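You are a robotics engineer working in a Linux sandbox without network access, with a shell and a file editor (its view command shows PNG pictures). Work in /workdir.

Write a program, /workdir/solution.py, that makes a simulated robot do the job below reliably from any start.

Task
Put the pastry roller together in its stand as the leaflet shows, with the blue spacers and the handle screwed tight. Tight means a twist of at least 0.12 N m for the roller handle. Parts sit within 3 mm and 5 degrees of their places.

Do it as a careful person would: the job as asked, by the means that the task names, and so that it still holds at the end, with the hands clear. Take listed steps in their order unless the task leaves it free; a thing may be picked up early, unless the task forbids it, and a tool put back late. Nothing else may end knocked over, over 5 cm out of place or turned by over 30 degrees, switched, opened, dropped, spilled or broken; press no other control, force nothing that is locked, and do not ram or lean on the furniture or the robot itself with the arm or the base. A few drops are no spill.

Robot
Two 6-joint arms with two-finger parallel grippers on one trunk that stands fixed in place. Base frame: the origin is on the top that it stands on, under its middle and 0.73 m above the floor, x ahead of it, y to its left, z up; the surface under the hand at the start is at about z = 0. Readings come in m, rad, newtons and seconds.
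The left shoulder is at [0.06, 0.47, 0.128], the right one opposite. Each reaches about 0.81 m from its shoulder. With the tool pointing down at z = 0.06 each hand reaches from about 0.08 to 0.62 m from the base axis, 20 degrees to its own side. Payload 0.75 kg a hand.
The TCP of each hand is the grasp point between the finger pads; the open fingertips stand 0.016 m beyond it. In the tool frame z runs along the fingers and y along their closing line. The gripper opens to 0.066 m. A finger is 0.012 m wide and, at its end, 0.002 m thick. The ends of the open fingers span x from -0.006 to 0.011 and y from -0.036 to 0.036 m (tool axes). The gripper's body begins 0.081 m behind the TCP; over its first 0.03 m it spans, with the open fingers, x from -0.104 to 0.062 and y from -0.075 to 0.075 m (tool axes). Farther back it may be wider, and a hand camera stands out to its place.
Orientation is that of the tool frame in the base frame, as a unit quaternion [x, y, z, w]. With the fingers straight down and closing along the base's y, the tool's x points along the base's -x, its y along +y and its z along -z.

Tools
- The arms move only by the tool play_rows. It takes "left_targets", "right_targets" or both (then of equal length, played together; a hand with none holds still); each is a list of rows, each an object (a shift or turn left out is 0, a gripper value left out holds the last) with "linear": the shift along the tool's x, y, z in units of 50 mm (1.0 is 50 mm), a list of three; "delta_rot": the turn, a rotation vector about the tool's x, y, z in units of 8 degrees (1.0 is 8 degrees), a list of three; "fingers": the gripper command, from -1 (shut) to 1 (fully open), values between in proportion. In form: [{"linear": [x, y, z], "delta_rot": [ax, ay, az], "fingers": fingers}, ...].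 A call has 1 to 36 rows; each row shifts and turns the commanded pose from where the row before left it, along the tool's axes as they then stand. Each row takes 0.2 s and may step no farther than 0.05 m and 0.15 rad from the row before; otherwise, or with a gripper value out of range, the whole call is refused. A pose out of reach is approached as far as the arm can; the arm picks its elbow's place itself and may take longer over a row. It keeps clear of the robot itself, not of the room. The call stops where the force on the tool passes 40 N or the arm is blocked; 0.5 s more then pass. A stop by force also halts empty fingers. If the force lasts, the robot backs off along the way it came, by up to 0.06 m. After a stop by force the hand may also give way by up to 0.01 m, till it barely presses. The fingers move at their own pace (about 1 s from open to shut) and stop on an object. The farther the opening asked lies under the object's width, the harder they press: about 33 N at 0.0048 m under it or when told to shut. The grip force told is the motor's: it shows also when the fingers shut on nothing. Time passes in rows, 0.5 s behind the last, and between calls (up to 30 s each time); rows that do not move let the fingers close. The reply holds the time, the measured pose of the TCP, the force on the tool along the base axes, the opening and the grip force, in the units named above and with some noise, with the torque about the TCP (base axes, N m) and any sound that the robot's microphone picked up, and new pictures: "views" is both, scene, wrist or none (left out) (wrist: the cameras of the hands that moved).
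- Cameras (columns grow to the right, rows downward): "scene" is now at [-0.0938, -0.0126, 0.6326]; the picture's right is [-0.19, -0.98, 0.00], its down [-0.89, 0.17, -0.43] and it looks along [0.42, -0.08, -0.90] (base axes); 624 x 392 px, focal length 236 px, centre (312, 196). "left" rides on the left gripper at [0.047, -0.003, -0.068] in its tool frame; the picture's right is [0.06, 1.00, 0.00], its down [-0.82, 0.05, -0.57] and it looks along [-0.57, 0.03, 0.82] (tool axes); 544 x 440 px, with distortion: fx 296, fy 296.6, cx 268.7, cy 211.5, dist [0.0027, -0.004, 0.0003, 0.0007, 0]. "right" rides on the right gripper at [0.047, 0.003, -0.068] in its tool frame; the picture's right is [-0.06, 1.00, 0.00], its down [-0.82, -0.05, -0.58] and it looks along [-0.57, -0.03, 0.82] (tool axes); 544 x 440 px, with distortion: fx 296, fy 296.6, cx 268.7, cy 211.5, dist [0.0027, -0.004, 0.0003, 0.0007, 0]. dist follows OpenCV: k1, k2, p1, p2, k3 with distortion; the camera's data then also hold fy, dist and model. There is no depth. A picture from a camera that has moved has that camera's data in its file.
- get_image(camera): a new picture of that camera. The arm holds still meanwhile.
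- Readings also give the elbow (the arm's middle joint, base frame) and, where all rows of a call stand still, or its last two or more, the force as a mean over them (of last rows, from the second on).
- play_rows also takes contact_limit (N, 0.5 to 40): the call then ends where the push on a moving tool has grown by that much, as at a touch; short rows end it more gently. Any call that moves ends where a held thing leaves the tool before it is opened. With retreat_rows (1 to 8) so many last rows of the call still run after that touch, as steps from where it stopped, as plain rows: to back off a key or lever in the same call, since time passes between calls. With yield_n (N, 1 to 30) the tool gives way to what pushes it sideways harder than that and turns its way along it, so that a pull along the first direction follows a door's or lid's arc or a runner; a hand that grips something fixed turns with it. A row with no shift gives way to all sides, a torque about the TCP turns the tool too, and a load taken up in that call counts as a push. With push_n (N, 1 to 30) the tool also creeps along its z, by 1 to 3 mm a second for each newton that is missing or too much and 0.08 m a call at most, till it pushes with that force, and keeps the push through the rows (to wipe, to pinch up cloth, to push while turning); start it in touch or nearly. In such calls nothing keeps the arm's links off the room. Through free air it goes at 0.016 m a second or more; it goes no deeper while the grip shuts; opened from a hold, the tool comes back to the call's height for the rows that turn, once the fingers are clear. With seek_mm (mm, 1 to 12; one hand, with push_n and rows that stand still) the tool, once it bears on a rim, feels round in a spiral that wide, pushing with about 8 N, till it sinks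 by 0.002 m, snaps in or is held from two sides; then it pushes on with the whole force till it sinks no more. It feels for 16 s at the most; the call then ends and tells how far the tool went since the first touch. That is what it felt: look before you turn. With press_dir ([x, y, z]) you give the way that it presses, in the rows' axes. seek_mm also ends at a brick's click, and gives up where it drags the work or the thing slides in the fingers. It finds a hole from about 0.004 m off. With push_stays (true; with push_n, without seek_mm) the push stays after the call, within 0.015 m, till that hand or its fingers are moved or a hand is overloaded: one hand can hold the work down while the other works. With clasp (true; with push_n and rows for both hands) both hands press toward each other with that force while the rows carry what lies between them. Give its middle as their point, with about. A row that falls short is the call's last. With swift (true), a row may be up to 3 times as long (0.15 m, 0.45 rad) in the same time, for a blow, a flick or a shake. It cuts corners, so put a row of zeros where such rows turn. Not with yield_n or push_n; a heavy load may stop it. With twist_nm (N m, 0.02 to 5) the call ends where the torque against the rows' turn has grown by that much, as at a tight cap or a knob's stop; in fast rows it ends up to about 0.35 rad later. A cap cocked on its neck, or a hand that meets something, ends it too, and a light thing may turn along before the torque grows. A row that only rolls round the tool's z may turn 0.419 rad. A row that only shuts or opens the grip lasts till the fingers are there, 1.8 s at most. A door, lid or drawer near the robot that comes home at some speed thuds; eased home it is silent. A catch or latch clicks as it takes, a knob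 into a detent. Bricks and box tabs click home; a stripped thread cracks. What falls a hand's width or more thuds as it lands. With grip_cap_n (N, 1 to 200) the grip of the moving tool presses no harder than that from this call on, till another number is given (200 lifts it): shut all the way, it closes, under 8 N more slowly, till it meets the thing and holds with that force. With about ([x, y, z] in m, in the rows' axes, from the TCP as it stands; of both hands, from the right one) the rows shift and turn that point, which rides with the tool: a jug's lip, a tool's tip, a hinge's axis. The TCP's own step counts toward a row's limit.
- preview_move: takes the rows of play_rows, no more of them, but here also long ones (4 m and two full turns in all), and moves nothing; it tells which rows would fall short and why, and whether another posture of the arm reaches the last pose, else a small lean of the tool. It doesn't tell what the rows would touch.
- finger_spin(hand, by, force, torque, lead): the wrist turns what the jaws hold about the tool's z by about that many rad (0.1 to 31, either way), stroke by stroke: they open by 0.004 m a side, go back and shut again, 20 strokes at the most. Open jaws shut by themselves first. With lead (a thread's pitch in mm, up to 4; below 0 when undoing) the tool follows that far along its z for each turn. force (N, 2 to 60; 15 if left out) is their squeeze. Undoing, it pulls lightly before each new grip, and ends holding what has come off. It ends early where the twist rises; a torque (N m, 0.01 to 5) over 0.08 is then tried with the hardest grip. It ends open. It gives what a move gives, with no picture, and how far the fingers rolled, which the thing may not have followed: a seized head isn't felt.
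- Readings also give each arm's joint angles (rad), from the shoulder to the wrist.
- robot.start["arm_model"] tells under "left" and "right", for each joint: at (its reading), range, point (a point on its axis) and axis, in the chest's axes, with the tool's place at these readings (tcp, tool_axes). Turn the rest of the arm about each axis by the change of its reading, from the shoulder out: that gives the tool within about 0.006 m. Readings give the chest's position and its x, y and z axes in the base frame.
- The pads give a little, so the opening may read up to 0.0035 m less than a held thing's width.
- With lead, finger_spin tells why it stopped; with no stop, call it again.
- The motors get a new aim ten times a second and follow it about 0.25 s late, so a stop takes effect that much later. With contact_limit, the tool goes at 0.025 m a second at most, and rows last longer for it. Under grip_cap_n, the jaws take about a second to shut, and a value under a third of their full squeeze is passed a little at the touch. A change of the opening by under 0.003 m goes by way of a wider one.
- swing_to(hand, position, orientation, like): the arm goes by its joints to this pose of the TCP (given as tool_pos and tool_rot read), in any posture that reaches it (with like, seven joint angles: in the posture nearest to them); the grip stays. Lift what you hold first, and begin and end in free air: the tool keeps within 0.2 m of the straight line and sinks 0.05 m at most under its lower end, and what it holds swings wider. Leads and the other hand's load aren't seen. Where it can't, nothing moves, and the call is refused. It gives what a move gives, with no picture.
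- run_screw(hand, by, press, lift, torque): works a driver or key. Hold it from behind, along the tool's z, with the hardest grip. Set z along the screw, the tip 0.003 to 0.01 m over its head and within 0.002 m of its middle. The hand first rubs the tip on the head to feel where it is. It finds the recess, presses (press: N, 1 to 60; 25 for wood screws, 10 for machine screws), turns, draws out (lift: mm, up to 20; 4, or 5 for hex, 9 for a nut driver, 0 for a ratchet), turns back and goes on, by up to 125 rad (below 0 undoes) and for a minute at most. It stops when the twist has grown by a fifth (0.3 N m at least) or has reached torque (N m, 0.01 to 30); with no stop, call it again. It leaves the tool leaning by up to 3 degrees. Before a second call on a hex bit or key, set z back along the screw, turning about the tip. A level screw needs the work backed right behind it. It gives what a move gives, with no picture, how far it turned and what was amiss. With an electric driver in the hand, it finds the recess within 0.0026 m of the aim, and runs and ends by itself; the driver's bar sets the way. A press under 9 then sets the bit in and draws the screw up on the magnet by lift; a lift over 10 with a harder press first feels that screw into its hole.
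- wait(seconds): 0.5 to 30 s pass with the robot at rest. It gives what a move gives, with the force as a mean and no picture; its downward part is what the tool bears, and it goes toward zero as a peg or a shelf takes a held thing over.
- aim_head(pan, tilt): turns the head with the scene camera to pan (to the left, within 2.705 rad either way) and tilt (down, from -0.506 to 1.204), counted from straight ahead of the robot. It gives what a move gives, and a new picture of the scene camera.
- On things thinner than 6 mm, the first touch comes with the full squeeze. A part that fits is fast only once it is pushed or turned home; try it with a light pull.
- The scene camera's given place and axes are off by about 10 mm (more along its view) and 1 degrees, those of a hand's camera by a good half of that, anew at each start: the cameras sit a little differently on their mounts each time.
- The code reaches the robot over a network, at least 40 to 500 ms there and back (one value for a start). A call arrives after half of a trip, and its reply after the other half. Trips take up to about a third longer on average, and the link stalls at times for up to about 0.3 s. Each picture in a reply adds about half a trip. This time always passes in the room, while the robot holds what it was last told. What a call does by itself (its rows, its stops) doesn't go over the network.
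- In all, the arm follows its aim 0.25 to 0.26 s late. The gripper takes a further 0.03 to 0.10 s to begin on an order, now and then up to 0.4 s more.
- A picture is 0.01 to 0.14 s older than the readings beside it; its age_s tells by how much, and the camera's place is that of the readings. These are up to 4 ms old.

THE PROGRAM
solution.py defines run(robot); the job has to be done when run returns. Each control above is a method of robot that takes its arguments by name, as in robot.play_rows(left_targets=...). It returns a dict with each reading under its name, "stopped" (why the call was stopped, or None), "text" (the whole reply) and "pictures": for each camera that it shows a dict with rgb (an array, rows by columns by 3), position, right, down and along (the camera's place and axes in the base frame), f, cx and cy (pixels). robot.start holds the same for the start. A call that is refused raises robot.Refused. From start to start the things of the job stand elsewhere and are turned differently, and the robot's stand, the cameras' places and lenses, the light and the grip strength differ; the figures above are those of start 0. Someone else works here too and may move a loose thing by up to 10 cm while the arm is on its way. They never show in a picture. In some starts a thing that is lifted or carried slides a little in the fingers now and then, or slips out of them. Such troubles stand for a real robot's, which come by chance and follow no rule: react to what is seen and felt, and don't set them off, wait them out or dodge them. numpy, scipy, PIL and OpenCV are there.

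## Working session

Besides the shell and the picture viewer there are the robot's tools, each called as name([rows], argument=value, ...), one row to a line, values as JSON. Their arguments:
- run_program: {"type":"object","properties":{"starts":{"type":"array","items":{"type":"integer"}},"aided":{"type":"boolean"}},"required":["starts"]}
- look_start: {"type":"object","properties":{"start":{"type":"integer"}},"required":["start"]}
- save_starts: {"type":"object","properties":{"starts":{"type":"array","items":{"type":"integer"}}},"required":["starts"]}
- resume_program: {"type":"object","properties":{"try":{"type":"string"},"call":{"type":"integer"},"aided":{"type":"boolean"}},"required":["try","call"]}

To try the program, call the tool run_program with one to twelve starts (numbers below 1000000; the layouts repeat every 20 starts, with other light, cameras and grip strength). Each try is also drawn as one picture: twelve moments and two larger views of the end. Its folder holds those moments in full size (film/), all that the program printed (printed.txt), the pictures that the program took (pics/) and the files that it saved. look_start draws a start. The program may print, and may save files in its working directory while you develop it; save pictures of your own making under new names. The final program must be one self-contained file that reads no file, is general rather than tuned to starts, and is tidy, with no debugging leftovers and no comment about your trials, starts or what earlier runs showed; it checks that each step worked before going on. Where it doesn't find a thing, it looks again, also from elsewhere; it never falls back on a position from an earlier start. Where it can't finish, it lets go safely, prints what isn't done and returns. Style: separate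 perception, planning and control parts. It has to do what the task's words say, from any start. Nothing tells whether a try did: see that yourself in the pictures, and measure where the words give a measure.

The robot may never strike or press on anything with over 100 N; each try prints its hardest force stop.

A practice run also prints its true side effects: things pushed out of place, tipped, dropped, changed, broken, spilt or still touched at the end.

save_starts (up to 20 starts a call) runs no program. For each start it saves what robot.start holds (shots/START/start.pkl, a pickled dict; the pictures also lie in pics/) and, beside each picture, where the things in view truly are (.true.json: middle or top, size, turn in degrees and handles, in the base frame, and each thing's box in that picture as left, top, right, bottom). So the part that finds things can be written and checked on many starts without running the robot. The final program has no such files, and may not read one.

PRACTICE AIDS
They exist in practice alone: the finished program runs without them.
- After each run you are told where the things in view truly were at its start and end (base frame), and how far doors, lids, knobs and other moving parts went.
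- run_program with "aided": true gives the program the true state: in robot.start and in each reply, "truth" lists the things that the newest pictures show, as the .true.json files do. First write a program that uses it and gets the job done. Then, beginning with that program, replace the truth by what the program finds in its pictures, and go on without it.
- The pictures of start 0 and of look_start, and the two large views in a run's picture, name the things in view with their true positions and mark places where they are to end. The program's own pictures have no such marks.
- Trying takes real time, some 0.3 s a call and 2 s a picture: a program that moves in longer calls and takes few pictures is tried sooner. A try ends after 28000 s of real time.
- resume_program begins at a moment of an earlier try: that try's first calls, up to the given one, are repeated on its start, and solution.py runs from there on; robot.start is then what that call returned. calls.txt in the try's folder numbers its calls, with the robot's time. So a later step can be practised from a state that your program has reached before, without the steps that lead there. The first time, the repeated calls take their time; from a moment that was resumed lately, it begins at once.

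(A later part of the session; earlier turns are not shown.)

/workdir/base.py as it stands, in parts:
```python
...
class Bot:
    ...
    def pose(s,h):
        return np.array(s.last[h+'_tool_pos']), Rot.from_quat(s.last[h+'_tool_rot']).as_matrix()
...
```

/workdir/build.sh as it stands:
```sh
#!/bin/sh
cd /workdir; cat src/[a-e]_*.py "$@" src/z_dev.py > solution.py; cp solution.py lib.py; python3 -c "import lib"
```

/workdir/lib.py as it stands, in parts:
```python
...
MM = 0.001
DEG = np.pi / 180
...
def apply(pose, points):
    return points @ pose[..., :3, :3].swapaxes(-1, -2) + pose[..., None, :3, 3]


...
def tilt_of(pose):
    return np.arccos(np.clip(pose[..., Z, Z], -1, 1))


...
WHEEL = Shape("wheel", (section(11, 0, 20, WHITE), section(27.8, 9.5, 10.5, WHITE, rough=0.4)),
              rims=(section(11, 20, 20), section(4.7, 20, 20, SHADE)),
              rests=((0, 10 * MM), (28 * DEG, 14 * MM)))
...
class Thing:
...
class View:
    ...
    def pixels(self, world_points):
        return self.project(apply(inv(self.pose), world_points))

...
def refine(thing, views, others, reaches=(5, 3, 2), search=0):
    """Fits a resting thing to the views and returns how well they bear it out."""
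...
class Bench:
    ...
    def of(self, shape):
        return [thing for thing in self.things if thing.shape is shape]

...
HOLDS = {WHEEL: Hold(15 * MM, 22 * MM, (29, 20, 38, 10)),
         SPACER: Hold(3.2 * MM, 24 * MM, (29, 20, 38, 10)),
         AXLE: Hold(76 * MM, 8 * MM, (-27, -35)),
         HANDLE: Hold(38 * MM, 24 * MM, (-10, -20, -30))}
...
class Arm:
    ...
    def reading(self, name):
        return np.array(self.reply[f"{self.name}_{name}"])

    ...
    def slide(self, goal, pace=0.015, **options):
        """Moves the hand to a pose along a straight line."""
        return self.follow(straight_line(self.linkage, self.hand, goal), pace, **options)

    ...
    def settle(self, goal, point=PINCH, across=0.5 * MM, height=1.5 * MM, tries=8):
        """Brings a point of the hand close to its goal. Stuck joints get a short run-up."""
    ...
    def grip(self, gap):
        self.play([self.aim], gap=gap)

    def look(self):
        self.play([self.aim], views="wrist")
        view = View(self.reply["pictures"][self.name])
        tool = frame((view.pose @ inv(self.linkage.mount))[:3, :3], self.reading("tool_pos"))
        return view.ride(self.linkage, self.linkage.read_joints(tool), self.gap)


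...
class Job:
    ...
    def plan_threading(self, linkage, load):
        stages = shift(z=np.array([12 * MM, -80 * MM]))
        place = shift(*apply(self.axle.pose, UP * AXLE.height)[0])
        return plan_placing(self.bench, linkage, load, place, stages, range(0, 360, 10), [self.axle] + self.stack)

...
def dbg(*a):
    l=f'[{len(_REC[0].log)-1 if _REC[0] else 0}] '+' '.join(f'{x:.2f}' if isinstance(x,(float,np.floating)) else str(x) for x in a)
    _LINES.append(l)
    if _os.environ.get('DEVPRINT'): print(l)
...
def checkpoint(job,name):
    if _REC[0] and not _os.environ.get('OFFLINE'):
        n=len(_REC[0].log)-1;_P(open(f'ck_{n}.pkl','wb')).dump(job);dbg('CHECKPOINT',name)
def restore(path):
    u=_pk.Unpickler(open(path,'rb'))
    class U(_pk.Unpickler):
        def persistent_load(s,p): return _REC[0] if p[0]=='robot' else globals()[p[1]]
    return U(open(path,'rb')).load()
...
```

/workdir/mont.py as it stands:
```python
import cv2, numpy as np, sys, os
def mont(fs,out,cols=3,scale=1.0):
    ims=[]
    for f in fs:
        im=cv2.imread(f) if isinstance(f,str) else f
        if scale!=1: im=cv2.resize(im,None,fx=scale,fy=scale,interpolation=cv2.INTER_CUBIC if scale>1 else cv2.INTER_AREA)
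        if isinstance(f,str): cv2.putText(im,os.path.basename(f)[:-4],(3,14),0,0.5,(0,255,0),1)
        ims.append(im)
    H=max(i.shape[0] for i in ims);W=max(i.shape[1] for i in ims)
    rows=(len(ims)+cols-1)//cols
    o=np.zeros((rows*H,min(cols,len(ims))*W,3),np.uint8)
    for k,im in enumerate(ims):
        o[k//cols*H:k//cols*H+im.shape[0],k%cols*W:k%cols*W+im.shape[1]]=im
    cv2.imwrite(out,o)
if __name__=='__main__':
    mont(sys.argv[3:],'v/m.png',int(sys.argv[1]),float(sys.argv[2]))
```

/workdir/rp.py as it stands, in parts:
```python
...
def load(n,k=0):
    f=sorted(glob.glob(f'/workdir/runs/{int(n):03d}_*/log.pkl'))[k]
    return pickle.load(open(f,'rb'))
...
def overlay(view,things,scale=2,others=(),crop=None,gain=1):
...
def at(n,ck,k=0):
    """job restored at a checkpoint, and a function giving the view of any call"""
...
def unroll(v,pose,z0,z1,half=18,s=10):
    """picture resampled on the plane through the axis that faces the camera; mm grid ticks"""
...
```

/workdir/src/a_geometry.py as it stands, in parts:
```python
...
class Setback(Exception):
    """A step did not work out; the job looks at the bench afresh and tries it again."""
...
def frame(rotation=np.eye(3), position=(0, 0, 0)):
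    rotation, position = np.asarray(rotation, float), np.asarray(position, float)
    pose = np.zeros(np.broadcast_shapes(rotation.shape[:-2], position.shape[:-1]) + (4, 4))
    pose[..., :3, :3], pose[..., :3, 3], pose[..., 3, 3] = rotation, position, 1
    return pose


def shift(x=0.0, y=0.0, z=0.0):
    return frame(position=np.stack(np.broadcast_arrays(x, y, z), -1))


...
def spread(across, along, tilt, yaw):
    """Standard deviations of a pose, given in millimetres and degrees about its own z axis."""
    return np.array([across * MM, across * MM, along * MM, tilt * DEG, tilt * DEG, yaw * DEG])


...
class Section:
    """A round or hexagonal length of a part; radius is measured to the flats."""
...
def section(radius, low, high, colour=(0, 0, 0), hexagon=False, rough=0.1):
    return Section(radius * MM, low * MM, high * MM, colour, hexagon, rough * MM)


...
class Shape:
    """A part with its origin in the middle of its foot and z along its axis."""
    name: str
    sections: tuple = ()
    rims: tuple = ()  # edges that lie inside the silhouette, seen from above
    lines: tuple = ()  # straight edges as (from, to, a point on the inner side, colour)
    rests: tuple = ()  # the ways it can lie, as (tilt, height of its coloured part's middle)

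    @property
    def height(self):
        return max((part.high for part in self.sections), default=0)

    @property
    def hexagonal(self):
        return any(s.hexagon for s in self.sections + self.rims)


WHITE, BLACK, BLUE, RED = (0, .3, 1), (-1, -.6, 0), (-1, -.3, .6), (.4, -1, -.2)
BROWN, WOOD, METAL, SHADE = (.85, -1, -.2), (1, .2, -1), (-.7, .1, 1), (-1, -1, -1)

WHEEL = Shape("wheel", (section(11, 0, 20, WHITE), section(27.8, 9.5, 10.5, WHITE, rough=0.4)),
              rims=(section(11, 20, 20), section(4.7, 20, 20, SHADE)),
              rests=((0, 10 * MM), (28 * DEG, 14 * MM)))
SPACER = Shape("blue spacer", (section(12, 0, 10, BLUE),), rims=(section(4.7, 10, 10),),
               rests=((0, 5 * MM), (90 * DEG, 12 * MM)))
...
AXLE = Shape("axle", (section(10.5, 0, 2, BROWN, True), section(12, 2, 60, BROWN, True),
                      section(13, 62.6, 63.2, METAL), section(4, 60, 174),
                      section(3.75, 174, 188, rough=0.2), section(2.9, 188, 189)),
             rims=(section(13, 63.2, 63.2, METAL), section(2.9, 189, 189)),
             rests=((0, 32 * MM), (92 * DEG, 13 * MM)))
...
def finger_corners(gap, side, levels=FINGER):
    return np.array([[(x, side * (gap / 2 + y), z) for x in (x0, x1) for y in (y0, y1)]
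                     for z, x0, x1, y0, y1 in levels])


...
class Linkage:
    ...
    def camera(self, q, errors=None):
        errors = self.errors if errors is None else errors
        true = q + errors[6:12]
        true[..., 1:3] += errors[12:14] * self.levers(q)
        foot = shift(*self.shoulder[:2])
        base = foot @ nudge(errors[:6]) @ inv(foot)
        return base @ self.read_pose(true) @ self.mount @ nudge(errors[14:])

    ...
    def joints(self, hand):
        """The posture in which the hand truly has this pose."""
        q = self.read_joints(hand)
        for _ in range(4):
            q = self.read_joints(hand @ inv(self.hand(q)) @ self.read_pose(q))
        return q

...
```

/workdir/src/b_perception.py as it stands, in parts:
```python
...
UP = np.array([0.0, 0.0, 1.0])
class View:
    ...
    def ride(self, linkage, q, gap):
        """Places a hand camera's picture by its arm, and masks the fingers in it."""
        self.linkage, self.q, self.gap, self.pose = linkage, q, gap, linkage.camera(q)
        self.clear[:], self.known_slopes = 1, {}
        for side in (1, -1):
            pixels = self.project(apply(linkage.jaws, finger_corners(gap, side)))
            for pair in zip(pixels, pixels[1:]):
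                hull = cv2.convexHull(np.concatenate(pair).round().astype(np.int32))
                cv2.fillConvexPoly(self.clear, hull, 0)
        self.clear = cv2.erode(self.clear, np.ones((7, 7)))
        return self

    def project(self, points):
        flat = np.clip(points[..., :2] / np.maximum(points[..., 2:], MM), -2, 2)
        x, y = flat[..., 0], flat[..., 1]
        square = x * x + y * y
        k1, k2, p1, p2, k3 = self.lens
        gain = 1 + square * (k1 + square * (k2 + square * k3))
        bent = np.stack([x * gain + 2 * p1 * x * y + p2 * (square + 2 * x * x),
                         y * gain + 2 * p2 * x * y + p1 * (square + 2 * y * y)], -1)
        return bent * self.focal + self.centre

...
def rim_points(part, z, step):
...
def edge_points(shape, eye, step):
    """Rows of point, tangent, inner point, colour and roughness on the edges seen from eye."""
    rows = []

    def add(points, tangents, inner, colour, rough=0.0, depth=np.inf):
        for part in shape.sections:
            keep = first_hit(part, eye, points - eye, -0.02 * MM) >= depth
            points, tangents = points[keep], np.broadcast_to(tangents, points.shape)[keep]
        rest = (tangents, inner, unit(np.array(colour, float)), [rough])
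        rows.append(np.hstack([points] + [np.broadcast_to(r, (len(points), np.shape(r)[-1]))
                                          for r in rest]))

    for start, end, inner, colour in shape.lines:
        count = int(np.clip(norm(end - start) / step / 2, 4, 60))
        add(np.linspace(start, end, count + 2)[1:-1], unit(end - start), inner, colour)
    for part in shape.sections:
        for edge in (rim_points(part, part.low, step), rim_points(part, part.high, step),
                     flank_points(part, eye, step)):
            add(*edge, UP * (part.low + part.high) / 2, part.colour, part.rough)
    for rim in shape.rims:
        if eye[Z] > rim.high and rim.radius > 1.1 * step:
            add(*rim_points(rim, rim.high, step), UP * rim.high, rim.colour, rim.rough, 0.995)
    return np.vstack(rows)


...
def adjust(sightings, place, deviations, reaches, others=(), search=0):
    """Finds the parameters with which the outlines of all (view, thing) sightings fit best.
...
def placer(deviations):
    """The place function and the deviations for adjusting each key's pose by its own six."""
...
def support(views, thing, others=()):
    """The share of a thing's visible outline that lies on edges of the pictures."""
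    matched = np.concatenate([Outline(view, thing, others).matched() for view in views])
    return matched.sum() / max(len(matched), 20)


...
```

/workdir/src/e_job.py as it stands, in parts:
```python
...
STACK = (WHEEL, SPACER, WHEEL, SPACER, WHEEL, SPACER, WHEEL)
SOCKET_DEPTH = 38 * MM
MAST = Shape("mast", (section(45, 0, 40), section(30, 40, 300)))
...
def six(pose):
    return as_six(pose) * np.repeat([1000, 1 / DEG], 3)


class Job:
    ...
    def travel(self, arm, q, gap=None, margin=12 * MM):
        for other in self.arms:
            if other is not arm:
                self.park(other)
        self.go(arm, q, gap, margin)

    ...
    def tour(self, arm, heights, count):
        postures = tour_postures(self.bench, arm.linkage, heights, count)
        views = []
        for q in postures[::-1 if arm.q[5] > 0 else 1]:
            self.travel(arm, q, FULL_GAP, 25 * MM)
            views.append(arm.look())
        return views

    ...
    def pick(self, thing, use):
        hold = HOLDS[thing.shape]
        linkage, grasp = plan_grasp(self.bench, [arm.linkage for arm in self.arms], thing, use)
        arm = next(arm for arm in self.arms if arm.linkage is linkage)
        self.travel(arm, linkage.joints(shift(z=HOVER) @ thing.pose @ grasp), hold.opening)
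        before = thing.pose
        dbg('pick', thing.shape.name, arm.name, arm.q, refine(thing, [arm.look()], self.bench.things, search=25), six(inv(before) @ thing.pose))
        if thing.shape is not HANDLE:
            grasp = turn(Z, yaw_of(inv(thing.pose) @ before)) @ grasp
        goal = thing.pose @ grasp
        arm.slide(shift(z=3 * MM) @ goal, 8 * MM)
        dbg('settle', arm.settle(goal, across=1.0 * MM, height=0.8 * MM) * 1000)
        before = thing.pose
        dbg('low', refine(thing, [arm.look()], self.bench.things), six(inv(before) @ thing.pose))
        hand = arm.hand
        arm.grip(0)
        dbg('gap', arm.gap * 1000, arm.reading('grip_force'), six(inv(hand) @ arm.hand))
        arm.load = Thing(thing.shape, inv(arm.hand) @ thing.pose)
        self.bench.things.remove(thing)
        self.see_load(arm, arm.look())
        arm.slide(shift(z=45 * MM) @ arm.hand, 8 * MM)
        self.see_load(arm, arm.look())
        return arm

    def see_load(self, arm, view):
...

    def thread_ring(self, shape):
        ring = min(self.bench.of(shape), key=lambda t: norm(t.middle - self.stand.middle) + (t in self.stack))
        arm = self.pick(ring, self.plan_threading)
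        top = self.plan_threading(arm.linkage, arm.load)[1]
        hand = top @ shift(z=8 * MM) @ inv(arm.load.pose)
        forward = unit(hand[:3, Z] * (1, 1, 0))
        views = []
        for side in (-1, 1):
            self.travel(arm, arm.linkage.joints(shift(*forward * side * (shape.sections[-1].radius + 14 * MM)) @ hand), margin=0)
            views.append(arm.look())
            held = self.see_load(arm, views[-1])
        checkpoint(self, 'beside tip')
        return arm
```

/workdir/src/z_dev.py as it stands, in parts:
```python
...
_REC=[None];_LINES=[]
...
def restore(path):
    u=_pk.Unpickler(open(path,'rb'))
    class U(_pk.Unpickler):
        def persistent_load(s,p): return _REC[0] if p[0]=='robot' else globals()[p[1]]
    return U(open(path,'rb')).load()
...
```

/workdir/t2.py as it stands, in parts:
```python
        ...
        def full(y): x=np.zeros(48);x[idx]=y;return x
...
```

```bash
cd /workdir; ls runs; grep -v "find" runs/008*/dbg.txt | cut -c1-200
```

```text
002_start0
003_start6
004_start6
005_start26
006_start6
007_start6
008_start6
[2] pick axle left [-0.73  0.01  1.96 -0.37  0.84  0.85] 0.90 [ 0.37  0.8  -0.22 -0.06  0.11 25.  ]
[4] settle [-0.54  0.49 -0.5 ]
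[5] low 0.92 [-0.13 -0.41 -0.23  0.37 -0.2  -1.  ]
[6] gap 6.70 33.3 [ 1.37 -0.88  0.44  0.22 -0.03 -0.13]
[7] load 0.54 [-2.1   1.19 -0.09  0.32  0.94 -0.02] gap 6.70
[9] load 0.86 [ 1.1  -0.92  1.21 -1.62 -0.66  2.93] gap 7.20
[11] load 0.77 [ 0.13  0.48  0.43 -0.18  0.29 -0.93] gap 7.20
[11] stand 1.00 [-0.06  0.23  0.    0.    0.   -0.  ]
[19] settle [-0.32 -0.29  0.31]
[20] load 0.70 [ 0.44  1.82  0.66  0.96 -0.19 -0.53] gap 7.20
[20] stand 0.98 [-0.3   0.09  0.    0.    0.   -0.  ]
[23] settle [0.25 0.27 1.33]
[23] CHECKPOINT above socket
[24] down 0 [-0.39  0.76  0.33  0.07  0.01  0.1 ] [-0.5 -1.9  3.9]
[25] down -4 [ 0.55  0.34 -4.28  0.14 -0.13  0.12] [-2.2  1.1  3.2]
[26] down -8 [ 0.21  0.39 -7.76  0.18 -0.03  0.1 ] [ 0.2 -1.6  4.1]
[27] down -12 [  0.33   0.59 -10.85   0.18  -0.03   0.1 ] [-0.3 -1.4  3.9]
[28] down -16 [ -0.08   0.39 -15.25   0.19  -0.     0.21] [-0.3 -1.1  4.3]
[29] down -20 [  0.04   0.29 -19.24   0.19  -0.     0.22] [ 0.  -2.4  4.5]
[30] down -24 [ -0.08   0.43 -23.74   0.3   -0.04   0.21] [-0.6 -1.2  4.1]
[31] down -28 [  0.23   0.43 -27.3    0.24   0.11   0.2 ] [ 0.2 -2.5  5. ]
[32] down -32 [  0.35   0.43 -31.09   0.24   0.11   0.2 ] [ 0.3 -2.4  4.2]
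[33] down -36 [ -0.6   -0.06 -32.66  -0.1    0.21   0.08] [-0.2  0.1  8.6]
[34] down -40 [ -2.22  -0.99 -32.69  -0.47   0.56  -0.08] [ 0.3 -2.7 14.5]
[35] load 0.66 [ 2.83  1.57 -0.67  1.73 -2.35  0.66] gap 7.20
[37] axle [ -0.5   -1.32 -34.78  -0.44   0.19  -2.61]
[39] CHECKPOINT seated
[42] pick wheel right [1.16 0.29 1.82 0.58 0.84 1.91] 0.90 [0.64 0.49 0.51 0.   0.   0.  ]
[44] settle [ 0.64 -0.57 -0.23]
[45] low 0.86 [-0.07  0.25  0.44  0.    0.    0.  ]
[46] gap 20.40 33.1 [ 0.76 -0.23  0.31  0.01  0.11  0.17]
[47] load 0.82 [-0.55  0.55  1.55 -0.   -1.13  0.01] gap 20.40
[49] load 0.77 [ 0.2   0.04  0.27 -0.54 -0.23 -0.  ] gap 20.40
[52] load 0.78 [-0.03  0.01 -0.23 -0.5   1.34 -0.01] gap 20.40
[54] load 0.71 [-0.12 -0.12 -0.22 -0.13  0.75  0.  ] gap 20.40
[54] CHECKPOINT beside tip
```

```bash
cd /workdir; cat > o7.py <<'E'
from rp import *
job,view,log=at(8,54);a=job.arms[1]
ims=[view(i).rgb[...,::-1] for i in(20,42,45)]
for i in(49,52,54):
    v=view(i);t=Thing(WHEEL,v.pose@a.linkage.jaws@a.load.pose);ims.append(overlay(v,[t,job.axle,job.stand],1,[t,job.axle,job.stand]))
    print([(t['centre'],t['yaw'],t.get('tilt')) for t in log[i][2]['truth'] if 'wheel' in t['name'] and t['centre'][2]>.03],t.middle*1000,tilt_of(t.pose)/DEG)
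mont(ims,'v/a.png',3,1.15)
E
python3 o7.py
```

```text
[([0.158, -0.008, 0.063], 39.0, 0)] [168.83 -12.67  65.28] 1.6439615011588482
[([0.248, -0.027, 0.228], -41.0, 2)] [258.15 -32.68 229.84] 2.444242399793908
[([0.311, 0.028, 0.227], -41.0, 2)] [320.7   22.84 228.5 ] 2.2063351668538647
```

View /workdir/v/a.png

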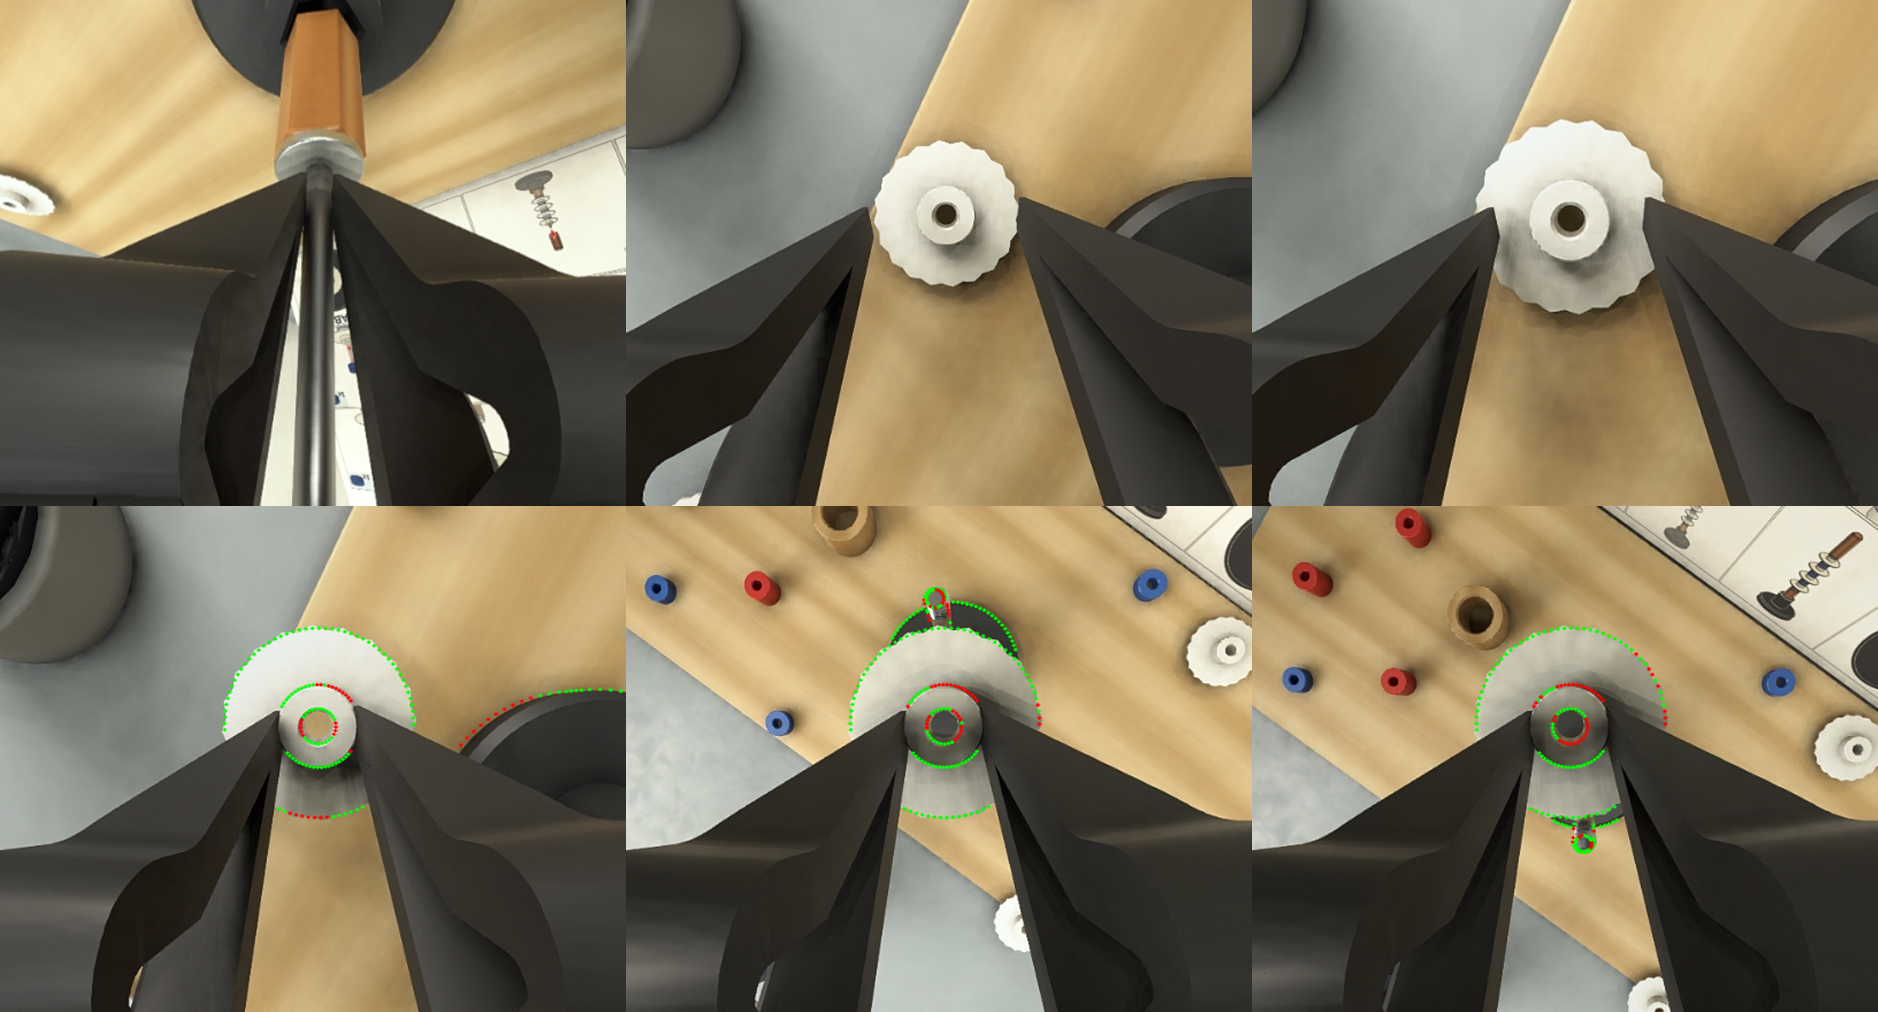

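```bash
cd /workdir; cat >> rp.py <<'E'
def topview(v,pose,z,half=14,s=16,gain=1):
    """picture resampled on the plane z (mm) of a pose; circ draws circles"""
    eye=(inv(pose)@v.pose)[:3,3]/MM
    x,y=np.meshgrid(np.arange(-half,half,1/s),np.arange(half,-half,-1/s))
    P=apply(pose,np.dstack([x,y,np.full(x.shape,z)])*MM)
    im=cv2.remap(np.ascontiguousarray(v.rgb[...,::-1]),v.pixels(P).astype(np.float32),None,cv2.INTER_CUBIC)
    im=np.clip(im*float(gain),0,255).astype(np.uint8)
    def circ(r,h,col=(0,255,0)):
        t=np.arange(0,360,15)*DEG;p=np.c_[r*np.cos(t),r*np.sin(t),np.full(len(t),h)]
        p=eye+(p-eye)*(z-eye[2])/(h-eye[2])
        for q in p: cv2.circle(im,(int((q[0]+half)*s),int((half-q[1])*s)),1,col,-1)
    return im,circ
E
cat > o7.py <<'E'
from rp import *
job,view,log=at(8,54);a=job.arms[1];ims=[]
j2,_,_=at(8,39);w=min(j2.bench.of(WHEEL),key=lambda t:norm(t.middle-job.stand.middle))
for i in(45,47,49,52,54):
    v=view(i);t=Thing(WHEEL,v.pose@a.linkage.jaws@a.load.pose)
    if i==45: refine(w,[v],[]);t=w
    im,c=topview(v,t.pose,20);c(11,20);c(4.25,1,(0,0,255));c(5,20,(255,0,0));ims.append(im)
for i in(39,52,54):
    v=view(i);im,c=topview(v,job.axle.pose,189) if i>40 else unroll(v,job.axle.pose,168,196,14,16);c(2.9,189);c(4,174,(0,0,255));ims.append(im)
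mont(ims,'v/a.png',4,1)
E
python3 o7.py
```

```text
(no output)
```

View /workdir/v/a.png

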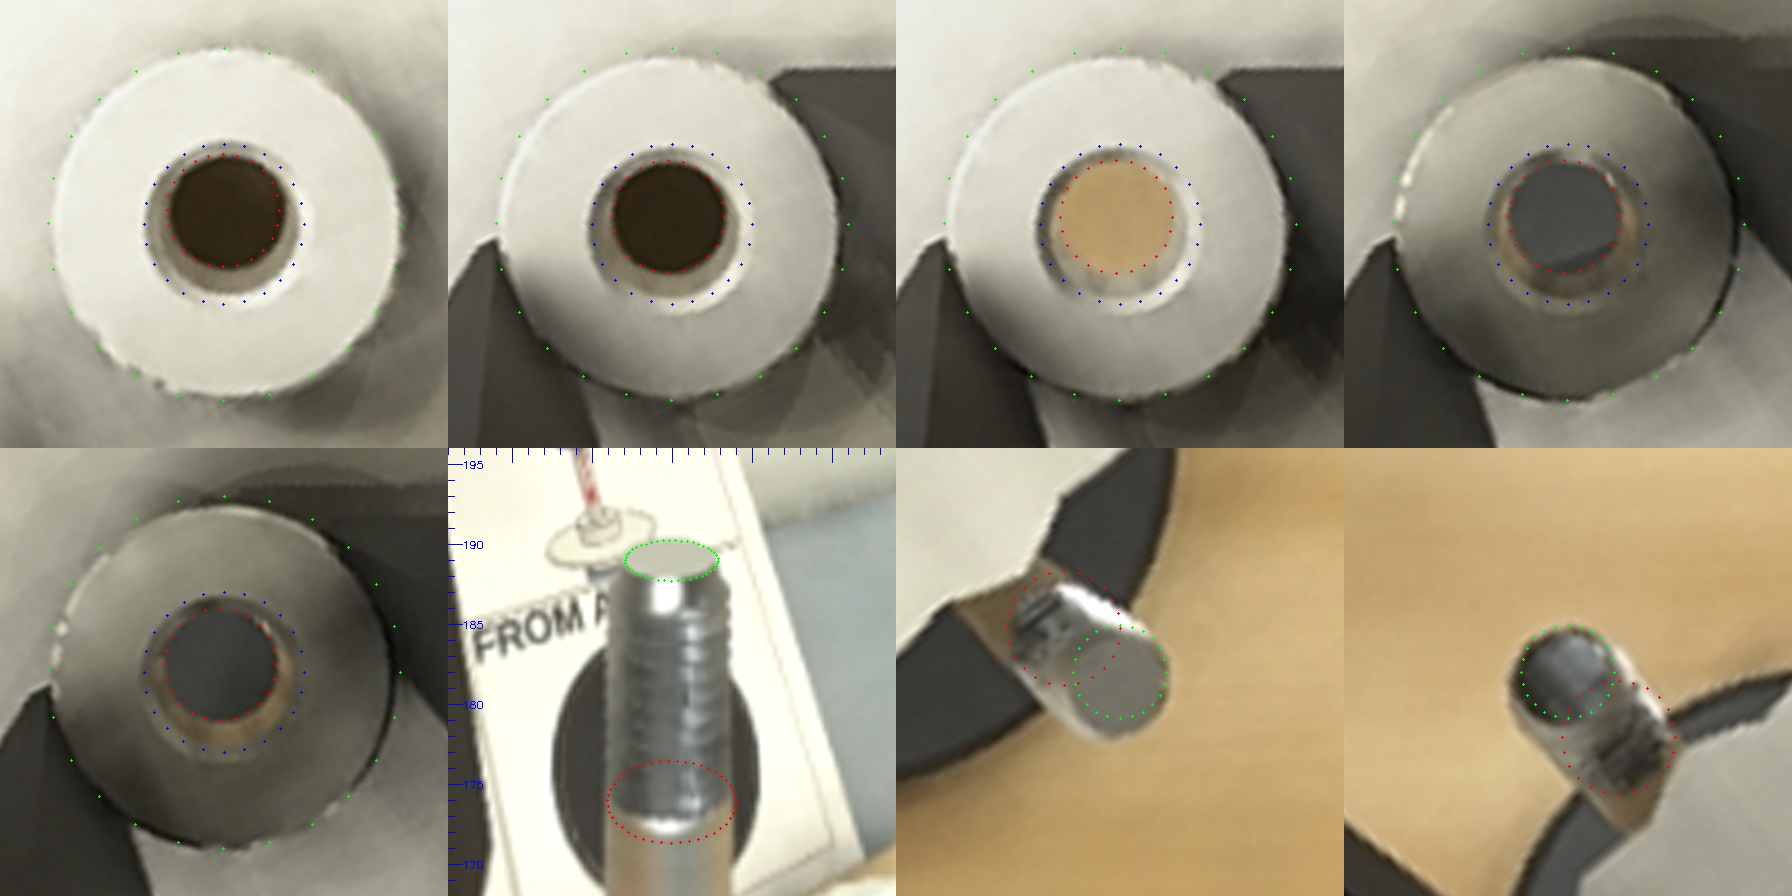

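```bash
cd /workdir; python3 - <<'E'
s=open('src/a_geometry.py').read()
s=s.replace("    lines: tuple = ()  #","    bore: float = 0.0  # radius of a hole right through\n    lines: tuple = ()  #")
s=s.replace("""(section(11, 0, 20, WHITE), section(27.8, 9.5, 10.5, WHITE, rough=0.4)),
              rims=(section(11, 20, 20), section(4.7, 20, 20, SHADE)),""","""(section(10.9, 0, 20, WHITE), section(27.7, 9.5, 10.5, WHITE, rough=0.4)),
              rims=(section(10.8, 19.7, 19.7),), bore=4.3 * MM,""")
s=s.replace("rims=(section(4.7, 10, 10),),","bore=4.3 * MM,")
s=s.replace("CUP = ","""TIP = Shape("axle's tip", (section(4, 150, 174), section(3.7, 174, 188, METAL),
                           section(2.9, 188, 189, METAL)))
CUP = """)
open('src/a_geometry.py','w').write(s)
s=open('src/b_perception.py').read()
s=s.replace("    return np.vstack(rows)\n","""    if shape.bore > 1.5 * step:
        for z, other_z in np.array([(MM, shape.height - MM), (shape.height - MM, MM)]):
            points, tangents = rim_points(Section(shape.bore, z, z), z, step / 2)
            beyond = eye + (points - eye) * (other_z - eye[Z]) / (z - eye[Z])
            through = norm(beyond[:, :2], axis=1) < shape.bore
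            add(points[through], tangents[through], UP * z, (0, 0, 0), depth=0)
    return np.vstack(rows)
""")
open('src/b_perception.py','w').write(s)
s=open('src/e_job.py').read()
s=s.replace("SOCKET_DEPTH = 38","SOCKET_DEPTH = 34")
a=s.index("        views = []\n        for side in (-1, 1)")
s=s[:a]+'''        beside = [shift(*forward * side * (shape.sections[-1].radius + 14 * MM)) @ hand for side in (-1, 1)]
        self.travel(arm, arm.linkage.joints(beside[0]))
        views = [arm.look()]
        arm.slide(beside[1])
        views.append(arm.look())
        self.mid = arm, views, top
        checkpoint(self, 'beside tip')
        self.ring_on(*self.mid, off)

    def ring_on(self, arm, views, top, off=(0, 0)):
        shape = arm.load.shape
        held = [self.see_load(arm, view) for view in views]
        tip = Thing(TIP, self.axle.pose)
        for view, thing in zip(views, held):
            view.cover(thing)
        adjust([(view, tip) for view in views], *placer({tip: spread(3, 1.5, 0, 0)}), (4, 3, 2), search=16)
        dbg('tip', support(views, tip), six(inv(self.axle.pose) @ tip.pose))
        top = frame(top[:3, :3], apply(tip.pose, UP * AXLE.height)[0])
        goal = lambda z, o=0: top @ shift(*np.multiply(off, o * MM), z) @ inv(arm.load.pose)
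        now = lambda: six(inv(top) @ arm.hand @ arm.load.pose)
        arm.slide(goal(8 * MM, 1))
        dbg('settle', arm.settle(goal(4 * MM, 1), arm.load.pose[:3, 3], across=0.5 * MM) * 1000)
        arm.look()
        for z in (0, -4, -8):
            arm.slide(goal(z * MM, 1), 2 * MM, free=False)
            dbg('down', z, now(), arm.reading('contact_force'))
        if now()[Z] > -4:
            dbg('BLOCKED')
            arm.look()
            arm.slide(goal(8 * MM))
            self.see_load(arm, arm.look())
            dbg('settle', arm.settle(goal(4 * MM), arm.load.pose[:3, 3], across=0.5 * MM) * 1000)
            for z in (0, -4, -8):
                arm.slide(goal(z * MM), 2 * MM, free=False)
                dbg('down', z, now(), arm.reading('contact_force'))
            if now()[Z] > -4:
                arm.look()
                raise Setback('blocked')
        seat = 64 * MM + sum(t.shape.height for t in self.stack)
        end = max(seat - AXLE.height + MM, -84 * MM - HOLDS[shape].height)
        for z in np.linspace(-8 * MM, end, 2 + int(-end / 0.025))[1:]:
            arm.slide(goal(z), 5 * MM, free=False)
            dbg('down', z * 1000, now(), arm.reading('contact_force'))
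        arm.grip(HOLDS[shape].width + 10 * MM)
        arm.load = None
        arm.slide(shift(z=14 * MM - end) @ arm.hand, 10 * MM)
        ring = Thing(shape, self.axle.pose @ shift(z=seat))
        view = arm.look()
        adjust([(view, ring)], *placer({ring: spread(2, 8, 0, 0)}), (5, 3, 2), [self.axle])
        dbg('placed', support([view], ring, [self.axle]), six(inv(self.axle.pose @ shift(z=seat)) @ ring.pose))
        ring.pose = self.axle.pose @ shift(z=seat)
        self.stack.append(ring)
        self.bench.things.append(ring)
'''
s=s.replace("def thread_ring(self, shape):","def thread_ring(self, shape, off=(0, 0)):")
s=s.replace("        self.see_load(arm, arm.look())\n        arm.slide(shift(z=45","        arm.slide(shift(z=45")
open('src/e_job.py','w').write(s)
s=open('src/b_perception.py').read()
a=s.index("        self.clear[:], self.known_slopes = 1, {}");b=s.index("    def project(")
s=s[:a]+'''        self.clear[:] = 1
        for side in (1, -1):
            pixels = self.project(apply(linkage.jaws, finger_corners(gap, side)))
            for pair in zip(pixels, pixels[1:]):
                self.mask(np.concatenate(pair))
        return self

    def mask(self, pixels):
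        hull = cv2.convexHull(pixels.round().astype(np.int32))
        cv2.fillConvexPoly(self.clear, hull, 0)
        cv2.polylines(self.clear, [hull], True, 0, 6)
        self.known_slopes = {}

    def cover(self, thing):
        """Masks a thing that the hand holds in front of the camera."""
        for part in thing.shape.sections:
            ends = np.vstack([rim_points(part, z, MM)[0] for z in (part.low, part.high)])
            self.mask(self.pixels(apply(thing.pose, ends)))

'''+s[b:]
open('src/b_perception.py','w').write(s)
E
cat > x1.py <<'E'
def run(robot):
    job = restore('/workdir/runs/008_start6/ck_39.pkl')
    for sh,off in zip(STACK,[(0,0),(0,0),(1.2,0),(0,1.2),(0,-2),(-2,0),(0,0)]):
        job.thread_ring(sh,off)
        checkpoint(job,'ring')
E
./build.sh x1.py; head -3 runs/008*/calls.txt; wc -l runs/008*/calls.txt
```

```text
1 1.6 s play_rows
2 5.2 s play_rows
3 6.1 s swing_to
103 runs/008_start6/calls.txt
```

```bash
cd /workdir; python3 - <<'E'
import pickle,os
a=pickle.load(open('runs/007_start6/log.pkl','rb'));b=pickle.load(open('runs/008_start6/log.pkl','rb'))
pickle.dump(a[:50]+b[1:],open('runs/008_start6/log.pkl','wb'))
for k in(23,39,54): os.rename(f'runs/008_start6/ck_{k}.pkl',f'runs/008_start6/ck_{k+49}.pkl')
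s=open('src/z_dev.py').read()
s=s.replace("    u=_pk.Unpickler(open(path,'rb'))\n","    _REC[0].log=_pk.load(open(_os.path.dirname(path)+'/log.pkl','rb'))[:int(path.split('_')[-1][:-4])+1]\n")
open('src/z_dev.py','w').write(s)
E
./build.sh x1.py; python3 - <<'E'
from rp import *
job,view,log=at(8,103)
try: job.ring_on(job.arms[1],[view(101),view(103)],job.plan_threading(job.arms[1].linkage,job.arms[1].load)[1])
except Stop as e: print(e)
E
```

```text
[103] load 0.89 [ 0.01 -0.    0.81  1.11 -0.25  0.01] gap 20.40
[103] load 0.82 [-0.02  0.03 -0.02  0.09  0.16 -0.  ] gap 20.40
[103] tip 0.84 [-0.13 -0.66 -1.91 -0.   -0.    0.  ]
end
```

resume_program(try="008_start6", call=88, aided=true)

```text
start 6: the program ran to its end; ended at 224 s after 0 calls; force stops 0; side effects: none; picture: runs/009_start6/film.png
truly, at the start (base frame, m): roller axle middle [0.33, 0.15, 0.103], turned -70.0 degrees; fluted wheel middle [0.132, -0.196, 0.019], turned 99.0 degrees; blue spacer middle [0.438, -0.095, 0.014], turned 61.0 degrees; fluted wheel middle [0.244, -0.3, 0.019], turned 173.0 degrees; blue spacer middle [0.182, 0.269, 0.014], turned -152.0 degrees; fluted wheel middle [0.16, -0.009, 0.019], turned 41.0 degrees; blue spacer middle [0.146, 0.105, 0.014], turned 136.0 degrees; fluted wheel middle [0.427, -0.177, 0.019], turned 179.0 degrees; roller handle middle [0.426, -0.278, 0.041], turned 170.0 degrees; roller stand middle [0.28, 0.0, 0.034], turned -90.0 degrees; red spacer middle [0.24, 0.183, 0.019], turned -90.0 degrees; roller board middle [0.3, 0.0, 0.02], turned -90.0 degrees; red spacer middle [0.36, 0.245, 0.019], turned -90.0 degrees; red spacer middle [0.27, 0.3, 0.019], turned -90.0 degrees; roller leaflet middle [0.57, 0.0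, 0.133], turned -90.0 degrees
truly, at the end (base frame, m): roller axle middle [0.28, 0.0, 0.119], turned -30.0 degrees; fluted wheel middle [0.132, -0.196, 0.019], turned 99.0 degrees; blue spacer middle [0.438, -0.095, 0.014], turned 61.0 degrees; fluted wheel middle [0.244, -0.3, 0.019], turned 173.0 degrees; blue spacer middle [0.182, 0.269, 0.014], turned -152.0 degrees; fluted wheel middle [0.16, -0.009, 0.019], turned 41.0 degrees; blue spacer middle [0.146, 0.105, 0.014], turned 136.0 degrees; fluted wheel middle [0.427, -0.177, 0.019], turned 179.0 degrees; roller handle middle [0.426, -0.278, 0.041], turned 170.0 degrees; roller stand middle [0.28, 0.0, 0.034], turned -90.0 degrees; roller board middle [0.3, 0.0, 0.02], turned -90.0 degrees; red spacer middle [0.24, 0.183, 0.019], turned -90.0 degrees; roller leaflet middle [0.57, 0.0, 0.133], turned -90.0 degrees; red spacer middle [0.36, 0.245, 0.019], turned -90.0 degrees; red spacer middle [0.27, 0.3, 0.019], turned -90.0 degrees
Traceback (most recent call last):
  File "solution.py", line 1374, in run
    try: _run(rec)
         ~~~~^^^^^
  File "solution.py", line 1312, in run
    job = restore('/workdir/runs/008_start6/ck_39.pkl')
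  File "solution.py", line 1370, in restore
    return U(open(path,'rb')).load()
             ~~~~^^^^^^^^^^^
FileNotFoundError: [Errno 2] No such file or directory: '/workdir/runs/008_start6/ck_39.pkl'

real 0 s, cpu 0 s
```

```bash
cd /workdir; grep -v "find" runs/009*/dbg.txt | cut -c1-200 | tr -s ' '
```

```text
Traceback (most recent call last):
 File "solution.py", line 1374, in run
 try: _run(rec)
 ~~~~^^^^^
 File "solution.py", line 1312, in run
 job = restore('/workdir/runs/008_start6/ck_39.pkl')
 File "solution.py", line 1370, in restore
 return U(open(path,'rb')).load()
 ~~~~^^^^^^^^^^^
FileNotFoundError: [Errno 2] No such file or directory: '/workdir/runs/008_start6/ck_39.pkl'
```

```bash
cd /workdir; sed -i 's/ck_39/ck_88/' x1.py; ./build.sh x1.py
```

```text
(no output)
```

resume_program(try="008_start6", call=88, aided=true)

```text
start 6: the program ran to its end; ended at 416 s after 92 calls; force stops 0; side effects: roller wheel3 is still touched; picture: runs/010_start6/film.png
truly, at the start (base frame, m): roller axle middle [0.33, 0.15, 0.103], turned -70.0 degrees; fluted wheel middle [0.132, -0.196, 0.019], turned 99.0 degrees; blue spacer middle [0.438, -0.095, 0.014], turned 61.0 degrees; fluted wheel middle [0.244, -0.3, 0.019], turned 173.0 degrees; blue spacer middle [0.182, 0.269, 0.014], turned -152.0 degrees; fluted wheel middle [0.16, -0.009, 0.019], turned 41.0 degrees; blue spacer middle [0.146, 0.105, 0.014], turned 136.0 degrees; fluted wheel middle [0.427, -0.177, 0.019], turned 179.0 degrees; roller handle middle [0.426, -0.278, 0.041], turned 170.0 degrees; roller stand middle [0.28, 0.0, 0.034], turned -90.0 degrees; red spacer middle [0.24, 0.183, 0.019], turned -90.0 degrees; roller board middle [0.3, 0.0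, 0.02], turned -90.0 degrees; red spacer middle [0.36, 0.245, 0.019], turned -90.0 degrees; red spacer middle [0.27, 0.3, 0.019], turned -90.0 degrees; roller leaflet middle [0.57, 0.0, 0.133], turned -90.0 degrees
truly, at the end (base frame, m): roller axle middle [0.28, 0.001, 0.119], turned -30.0 degrees; fluted wheel middle [0.132, -0.196, 0.019], turned 99.0 degrees; blue spacer middle [0.438, -0.095, 0.014], turned 61.0 degrees; fluted wheel middle [0.244, -0.3, 0.019], turned 173.0 degrees; blue spacer middle [0.182, 0.269, 0.014], turned -152.0 degrees; fluted wheel middle [0.28, 0.001, 0.099], turned -38.0 degrees; blue spacer middle [0.28, 0.001, 0.114], turned -174.0 degrees; fluted wheel middle [0.286, 0.006, 0.223], turned -130.0 degrees; roller stand middle [0.28, 0.0, 0.034], turned -90.0 degrees; roller board middle [0.3, 0.0, 0.02], turned -90.0 degrees; red spacer middle [0.24, 0.183, 0.019], turned -90.0 degrees; red spacer middle [0.27, 0.3, 0.019], turned -90.0 degrees; roller leaflet middle [0.57, 0.0, 0.133], turned -90.0 degrees; red spacer middle [0.36, 0.245, 0.019], turned -90.0 degrees
Traceback (most recent call last):
  File "solution.py", line 1374, in run
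    try: _run(rec)
         ~~~~^^^^^
  File "solution.py", line 1314, in run
    job.thread_ring(sh,off)
    ~~~~~~~~~~~~~~~^^^^^^^^
  File "solution.py", line 1265, in thread_ring
    self.ring_on(*self.mid, off)
    ~~~~~~~~~~~~^^^^^^^^^^^^^^^^
  File "solution.py", line 1295, in ring_on
    raise Setback('blocked')
<run_path>.Setback: blocked

real 408 s, cpu 3 s
```

```bash
cd /workdir; grep -v "find" runs/010*/dbg.txt | cut -c1-200 | tr -s ' '
```

```text
[91] pick wheel right [1.16 0.28 1.82 0.58 0.84 1.91] 0.79 [0.74 0.62 0.47 0. 0. 0. ]
[96] settle [-0.49 -0.49 -0.58]
[97] low 0.88 [ 0.71 -0.01 0.35 0. 0. 0. ]
[98] gap 20.40 32.7 [ 0.99 -0.04 0.1 -0.03 0.25 0.16]
[100] load 0.80 [-1.98 0.35 1.46 0.15 0.4 -0.03] gap 20.40
[105] CHECKPOINT beside tip
[105] load 0.75 [ 0.03 -0.06 0.66 -0.26 0.28 -0. ] gap 20.40
[105] load 0.78 [-0.05 0.06 0.68 0.05 0.28 0. ] gap 20.40
[105] tip 0.83 [-0.1 -0.85 0.12 -0. -0. 0. ]
[108] settle [-0.47 0.07 -1.34]
[110] down 0 [ 0.24 0.79 0.47 -0.1 -0.21 -0.17] [ 5.6 17.5 6.2]
[111] down -4 [ 0.37 0.54 -2.27 0.01 -0.02 0.13] [ 4.5 15.8 5.4]
[112] down -8 [ 0.52 0.28 -5.67 -0.01 0.04 -0.07] [ 5.8 15. 6.5]
[113] down -30.75 [ -0.41 -0.58 -28.97 0.09 0.11 0.37] [1.4 3. 5.1]
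[114] down -53.50 [ -0.62 -1.03 -51.57 0.15 0.15 0.44] [1.5 2.3 5.8]
[115] down -76.25 [ 0.5 0.06 -75.8 -0.05 0.24 0.17] [-0.8 3.9 6.2]
[116] down -99.00 [ 0.6 -1.03 -97.34 -0.25 0.31 -0. ] [1.5 3. 6.3]
[119] placed 0.96 [-0.29 0.23 8.06 -0. -0. 0. ]
[119] CHECKPOINT ring
[123] pick blue spacer left [-1.06 0.13 2.09 -0.65 0.91 -1.4 ] 0.85 [ 0.69 0.17 -0.05 0. 0. 0. ]
[126] settle [-0.24 0.31 -0.28]
[127] low 0.88 [ 0.05 -0.31 -0.12 0. 0. 0. ]
[128] gap 22.70 32.5 [-0.45 -0.07 -0.24 -0.01 0.11 -0.16]
[130] load 0.97 [-0.66 0.38 -1.06 0.29 0.38 -0.02] gap 22.70
[134] CHECKPOINT beside tip
[134] load 0.88 [ 0.04 -0.05 0.45 -0.69 0.61 -0. ] gap 22.70
[134] load 0.72 [ 0.08 0.15 -0. 0.96 -0.62 0.01] gap 22.70
[134] tip 0.63 [ 0.27 0.26 -0.6 -0. -0. 0. ]
[138] settle [-0.02 -0.46 -0.64]
[140] down 0 [ 0.4 -1.45 3.36 -0.45 0.03 0.08] [ 8.5 -13.1 4.1]
[141] down -4 [ 0.94 -1.44 1.71 -0.79 0.04 0.22] [ 8.1 -11.8 4.6]
[142] down -8 [ 0.21 -2.15 -7.61 -0.57 0.26 0.16] [-0.1 -0.8 3.8]
[143] down -27.80 [ -1.2 -1.61 -27.08 -0.45 0.1 0.12] [ 2.1 -1.7 5.1]
[144] down -47.60 [ -0.25 -1.92 -46.48 -0.59 0.03 0.03] [ 1.2 -3. 6. ]
[145] down -67.40 [ -0.16 -2.39 -66.5 -0.35 0.14 0.16] [ 0.4 -1.1 5.9]
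[146] down -87.20 [ 0.21 -2.5 -86.17 -0.47 0.24 0.28] [ 0.1 -2. 5.2]
[149] placed 1.00 [ 0.05 0.47 -1.19 -0. -0. 0. ]
[149] CHECKPOINT ring
[152] pick wheel right [ 0.86 0.33 1.73 -0.56 0.96 -1.64] 0.93 [-0.09 0.13 0.5 0. 0. 0. ]
[158] settle [-0.17 0.94 0.29]
[159] low 0.94 [0.43 0.76 0.24 0. 0. 0. ]
[160] gap 20.80 33.0 [-0.3 0.34 0.3 -0.05 0.02 -0.25]
[162] load 0.87 [-0.06 -0.68 1.2 -0.1 -0.06 -0.02] gap 20.80
[166] CHECKPOINT beside tip
[166] load 0.78 [ 0.08 0.02 0.91 0.33 -0.12 -0. ] gap 20.80
[166] load 0.82 [-0.07 0.02 0.1 0.08 0.22 -0. ] gap 20.80
[166] tip 0.42 [ 3.32 -5.84 0.43 -0. -0. 0. ]
[168] settle [ 0.18 -0.18 -1.42]
[170] down 0 [ 1.14 0.13 2.48 0.34 -0.22 -0.28] [ 4.6 16.4 6.2]
[171] down -4 [ 3.9 -0.76 2.45 -0.04 -1.13 -0.08] [ 3.4 9.5 14.9]
[172] down -8 [ 5.17 -1.18 1.18 -0.02 -1.58 0.23] [ 4.5 11.9 19.6]
[172] BLOCKED
[175] load 0.71 [-2.13 0.54 -0.33 1.82 6.51 -0.01] gap 20.80
[176] settle [-0.15 0.14 0.38]
[177] down 0 [ 1.79 -0.39 1.78 -0.09 -0.35 -0.13] [2.1 3.8 9.2]
[178] down -4 [-0.76 -0.62 1.52 0.17 -0.5 -0.26] [ 4.9 13.7 6.8]
[179] down -8 [ 2.15 1.01 1.75 0.26 -1.35 0.3 ] [ 1.9 6.1 15.4]
Traceback (most recent call last):
 File "solution.py", line 1374, in run
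 try: _run(rec)
 ~~~~^^^^^
 File "solution.py", line 1314, in run
 job.thread_ring(sh,off)
 ~~~~~~~~~~~~~~~^^^^^^^^
 File "solution.py", line 1265, in thread_ring
 self.ring_on(*self.mid, off)
 ~~~~~~~~~~~~^^^^^^^^^^^^^^^^
 File "solution.py", line 1295, in ring_on
 raise Setback('blocked')
<run_path>.Setback: blocked
```

```bash
cd /workdir; cat > o7.py <<'E'
from rp import *
job,view,log=at(10,166);ims=[]
I=[i for i in range(100,181) if log[i][2].get('pictures')];print(I)
for i in(103,105,109,119,132,134,139,149,164,166,169,173):
    v=view(i);im,c=topview(v,job.axle.pose,189,20,10);c(2.9,189);ims.append(im)
mont(ims,'v/a.png',4,1)
E
python3 o7.py
```

```text
[100, 103, 105, 109, 119, 123, 127, 130, 132, 134, 139, 149, 152, 159, 162, 164, 166, 169, 173, 175, 180]
```

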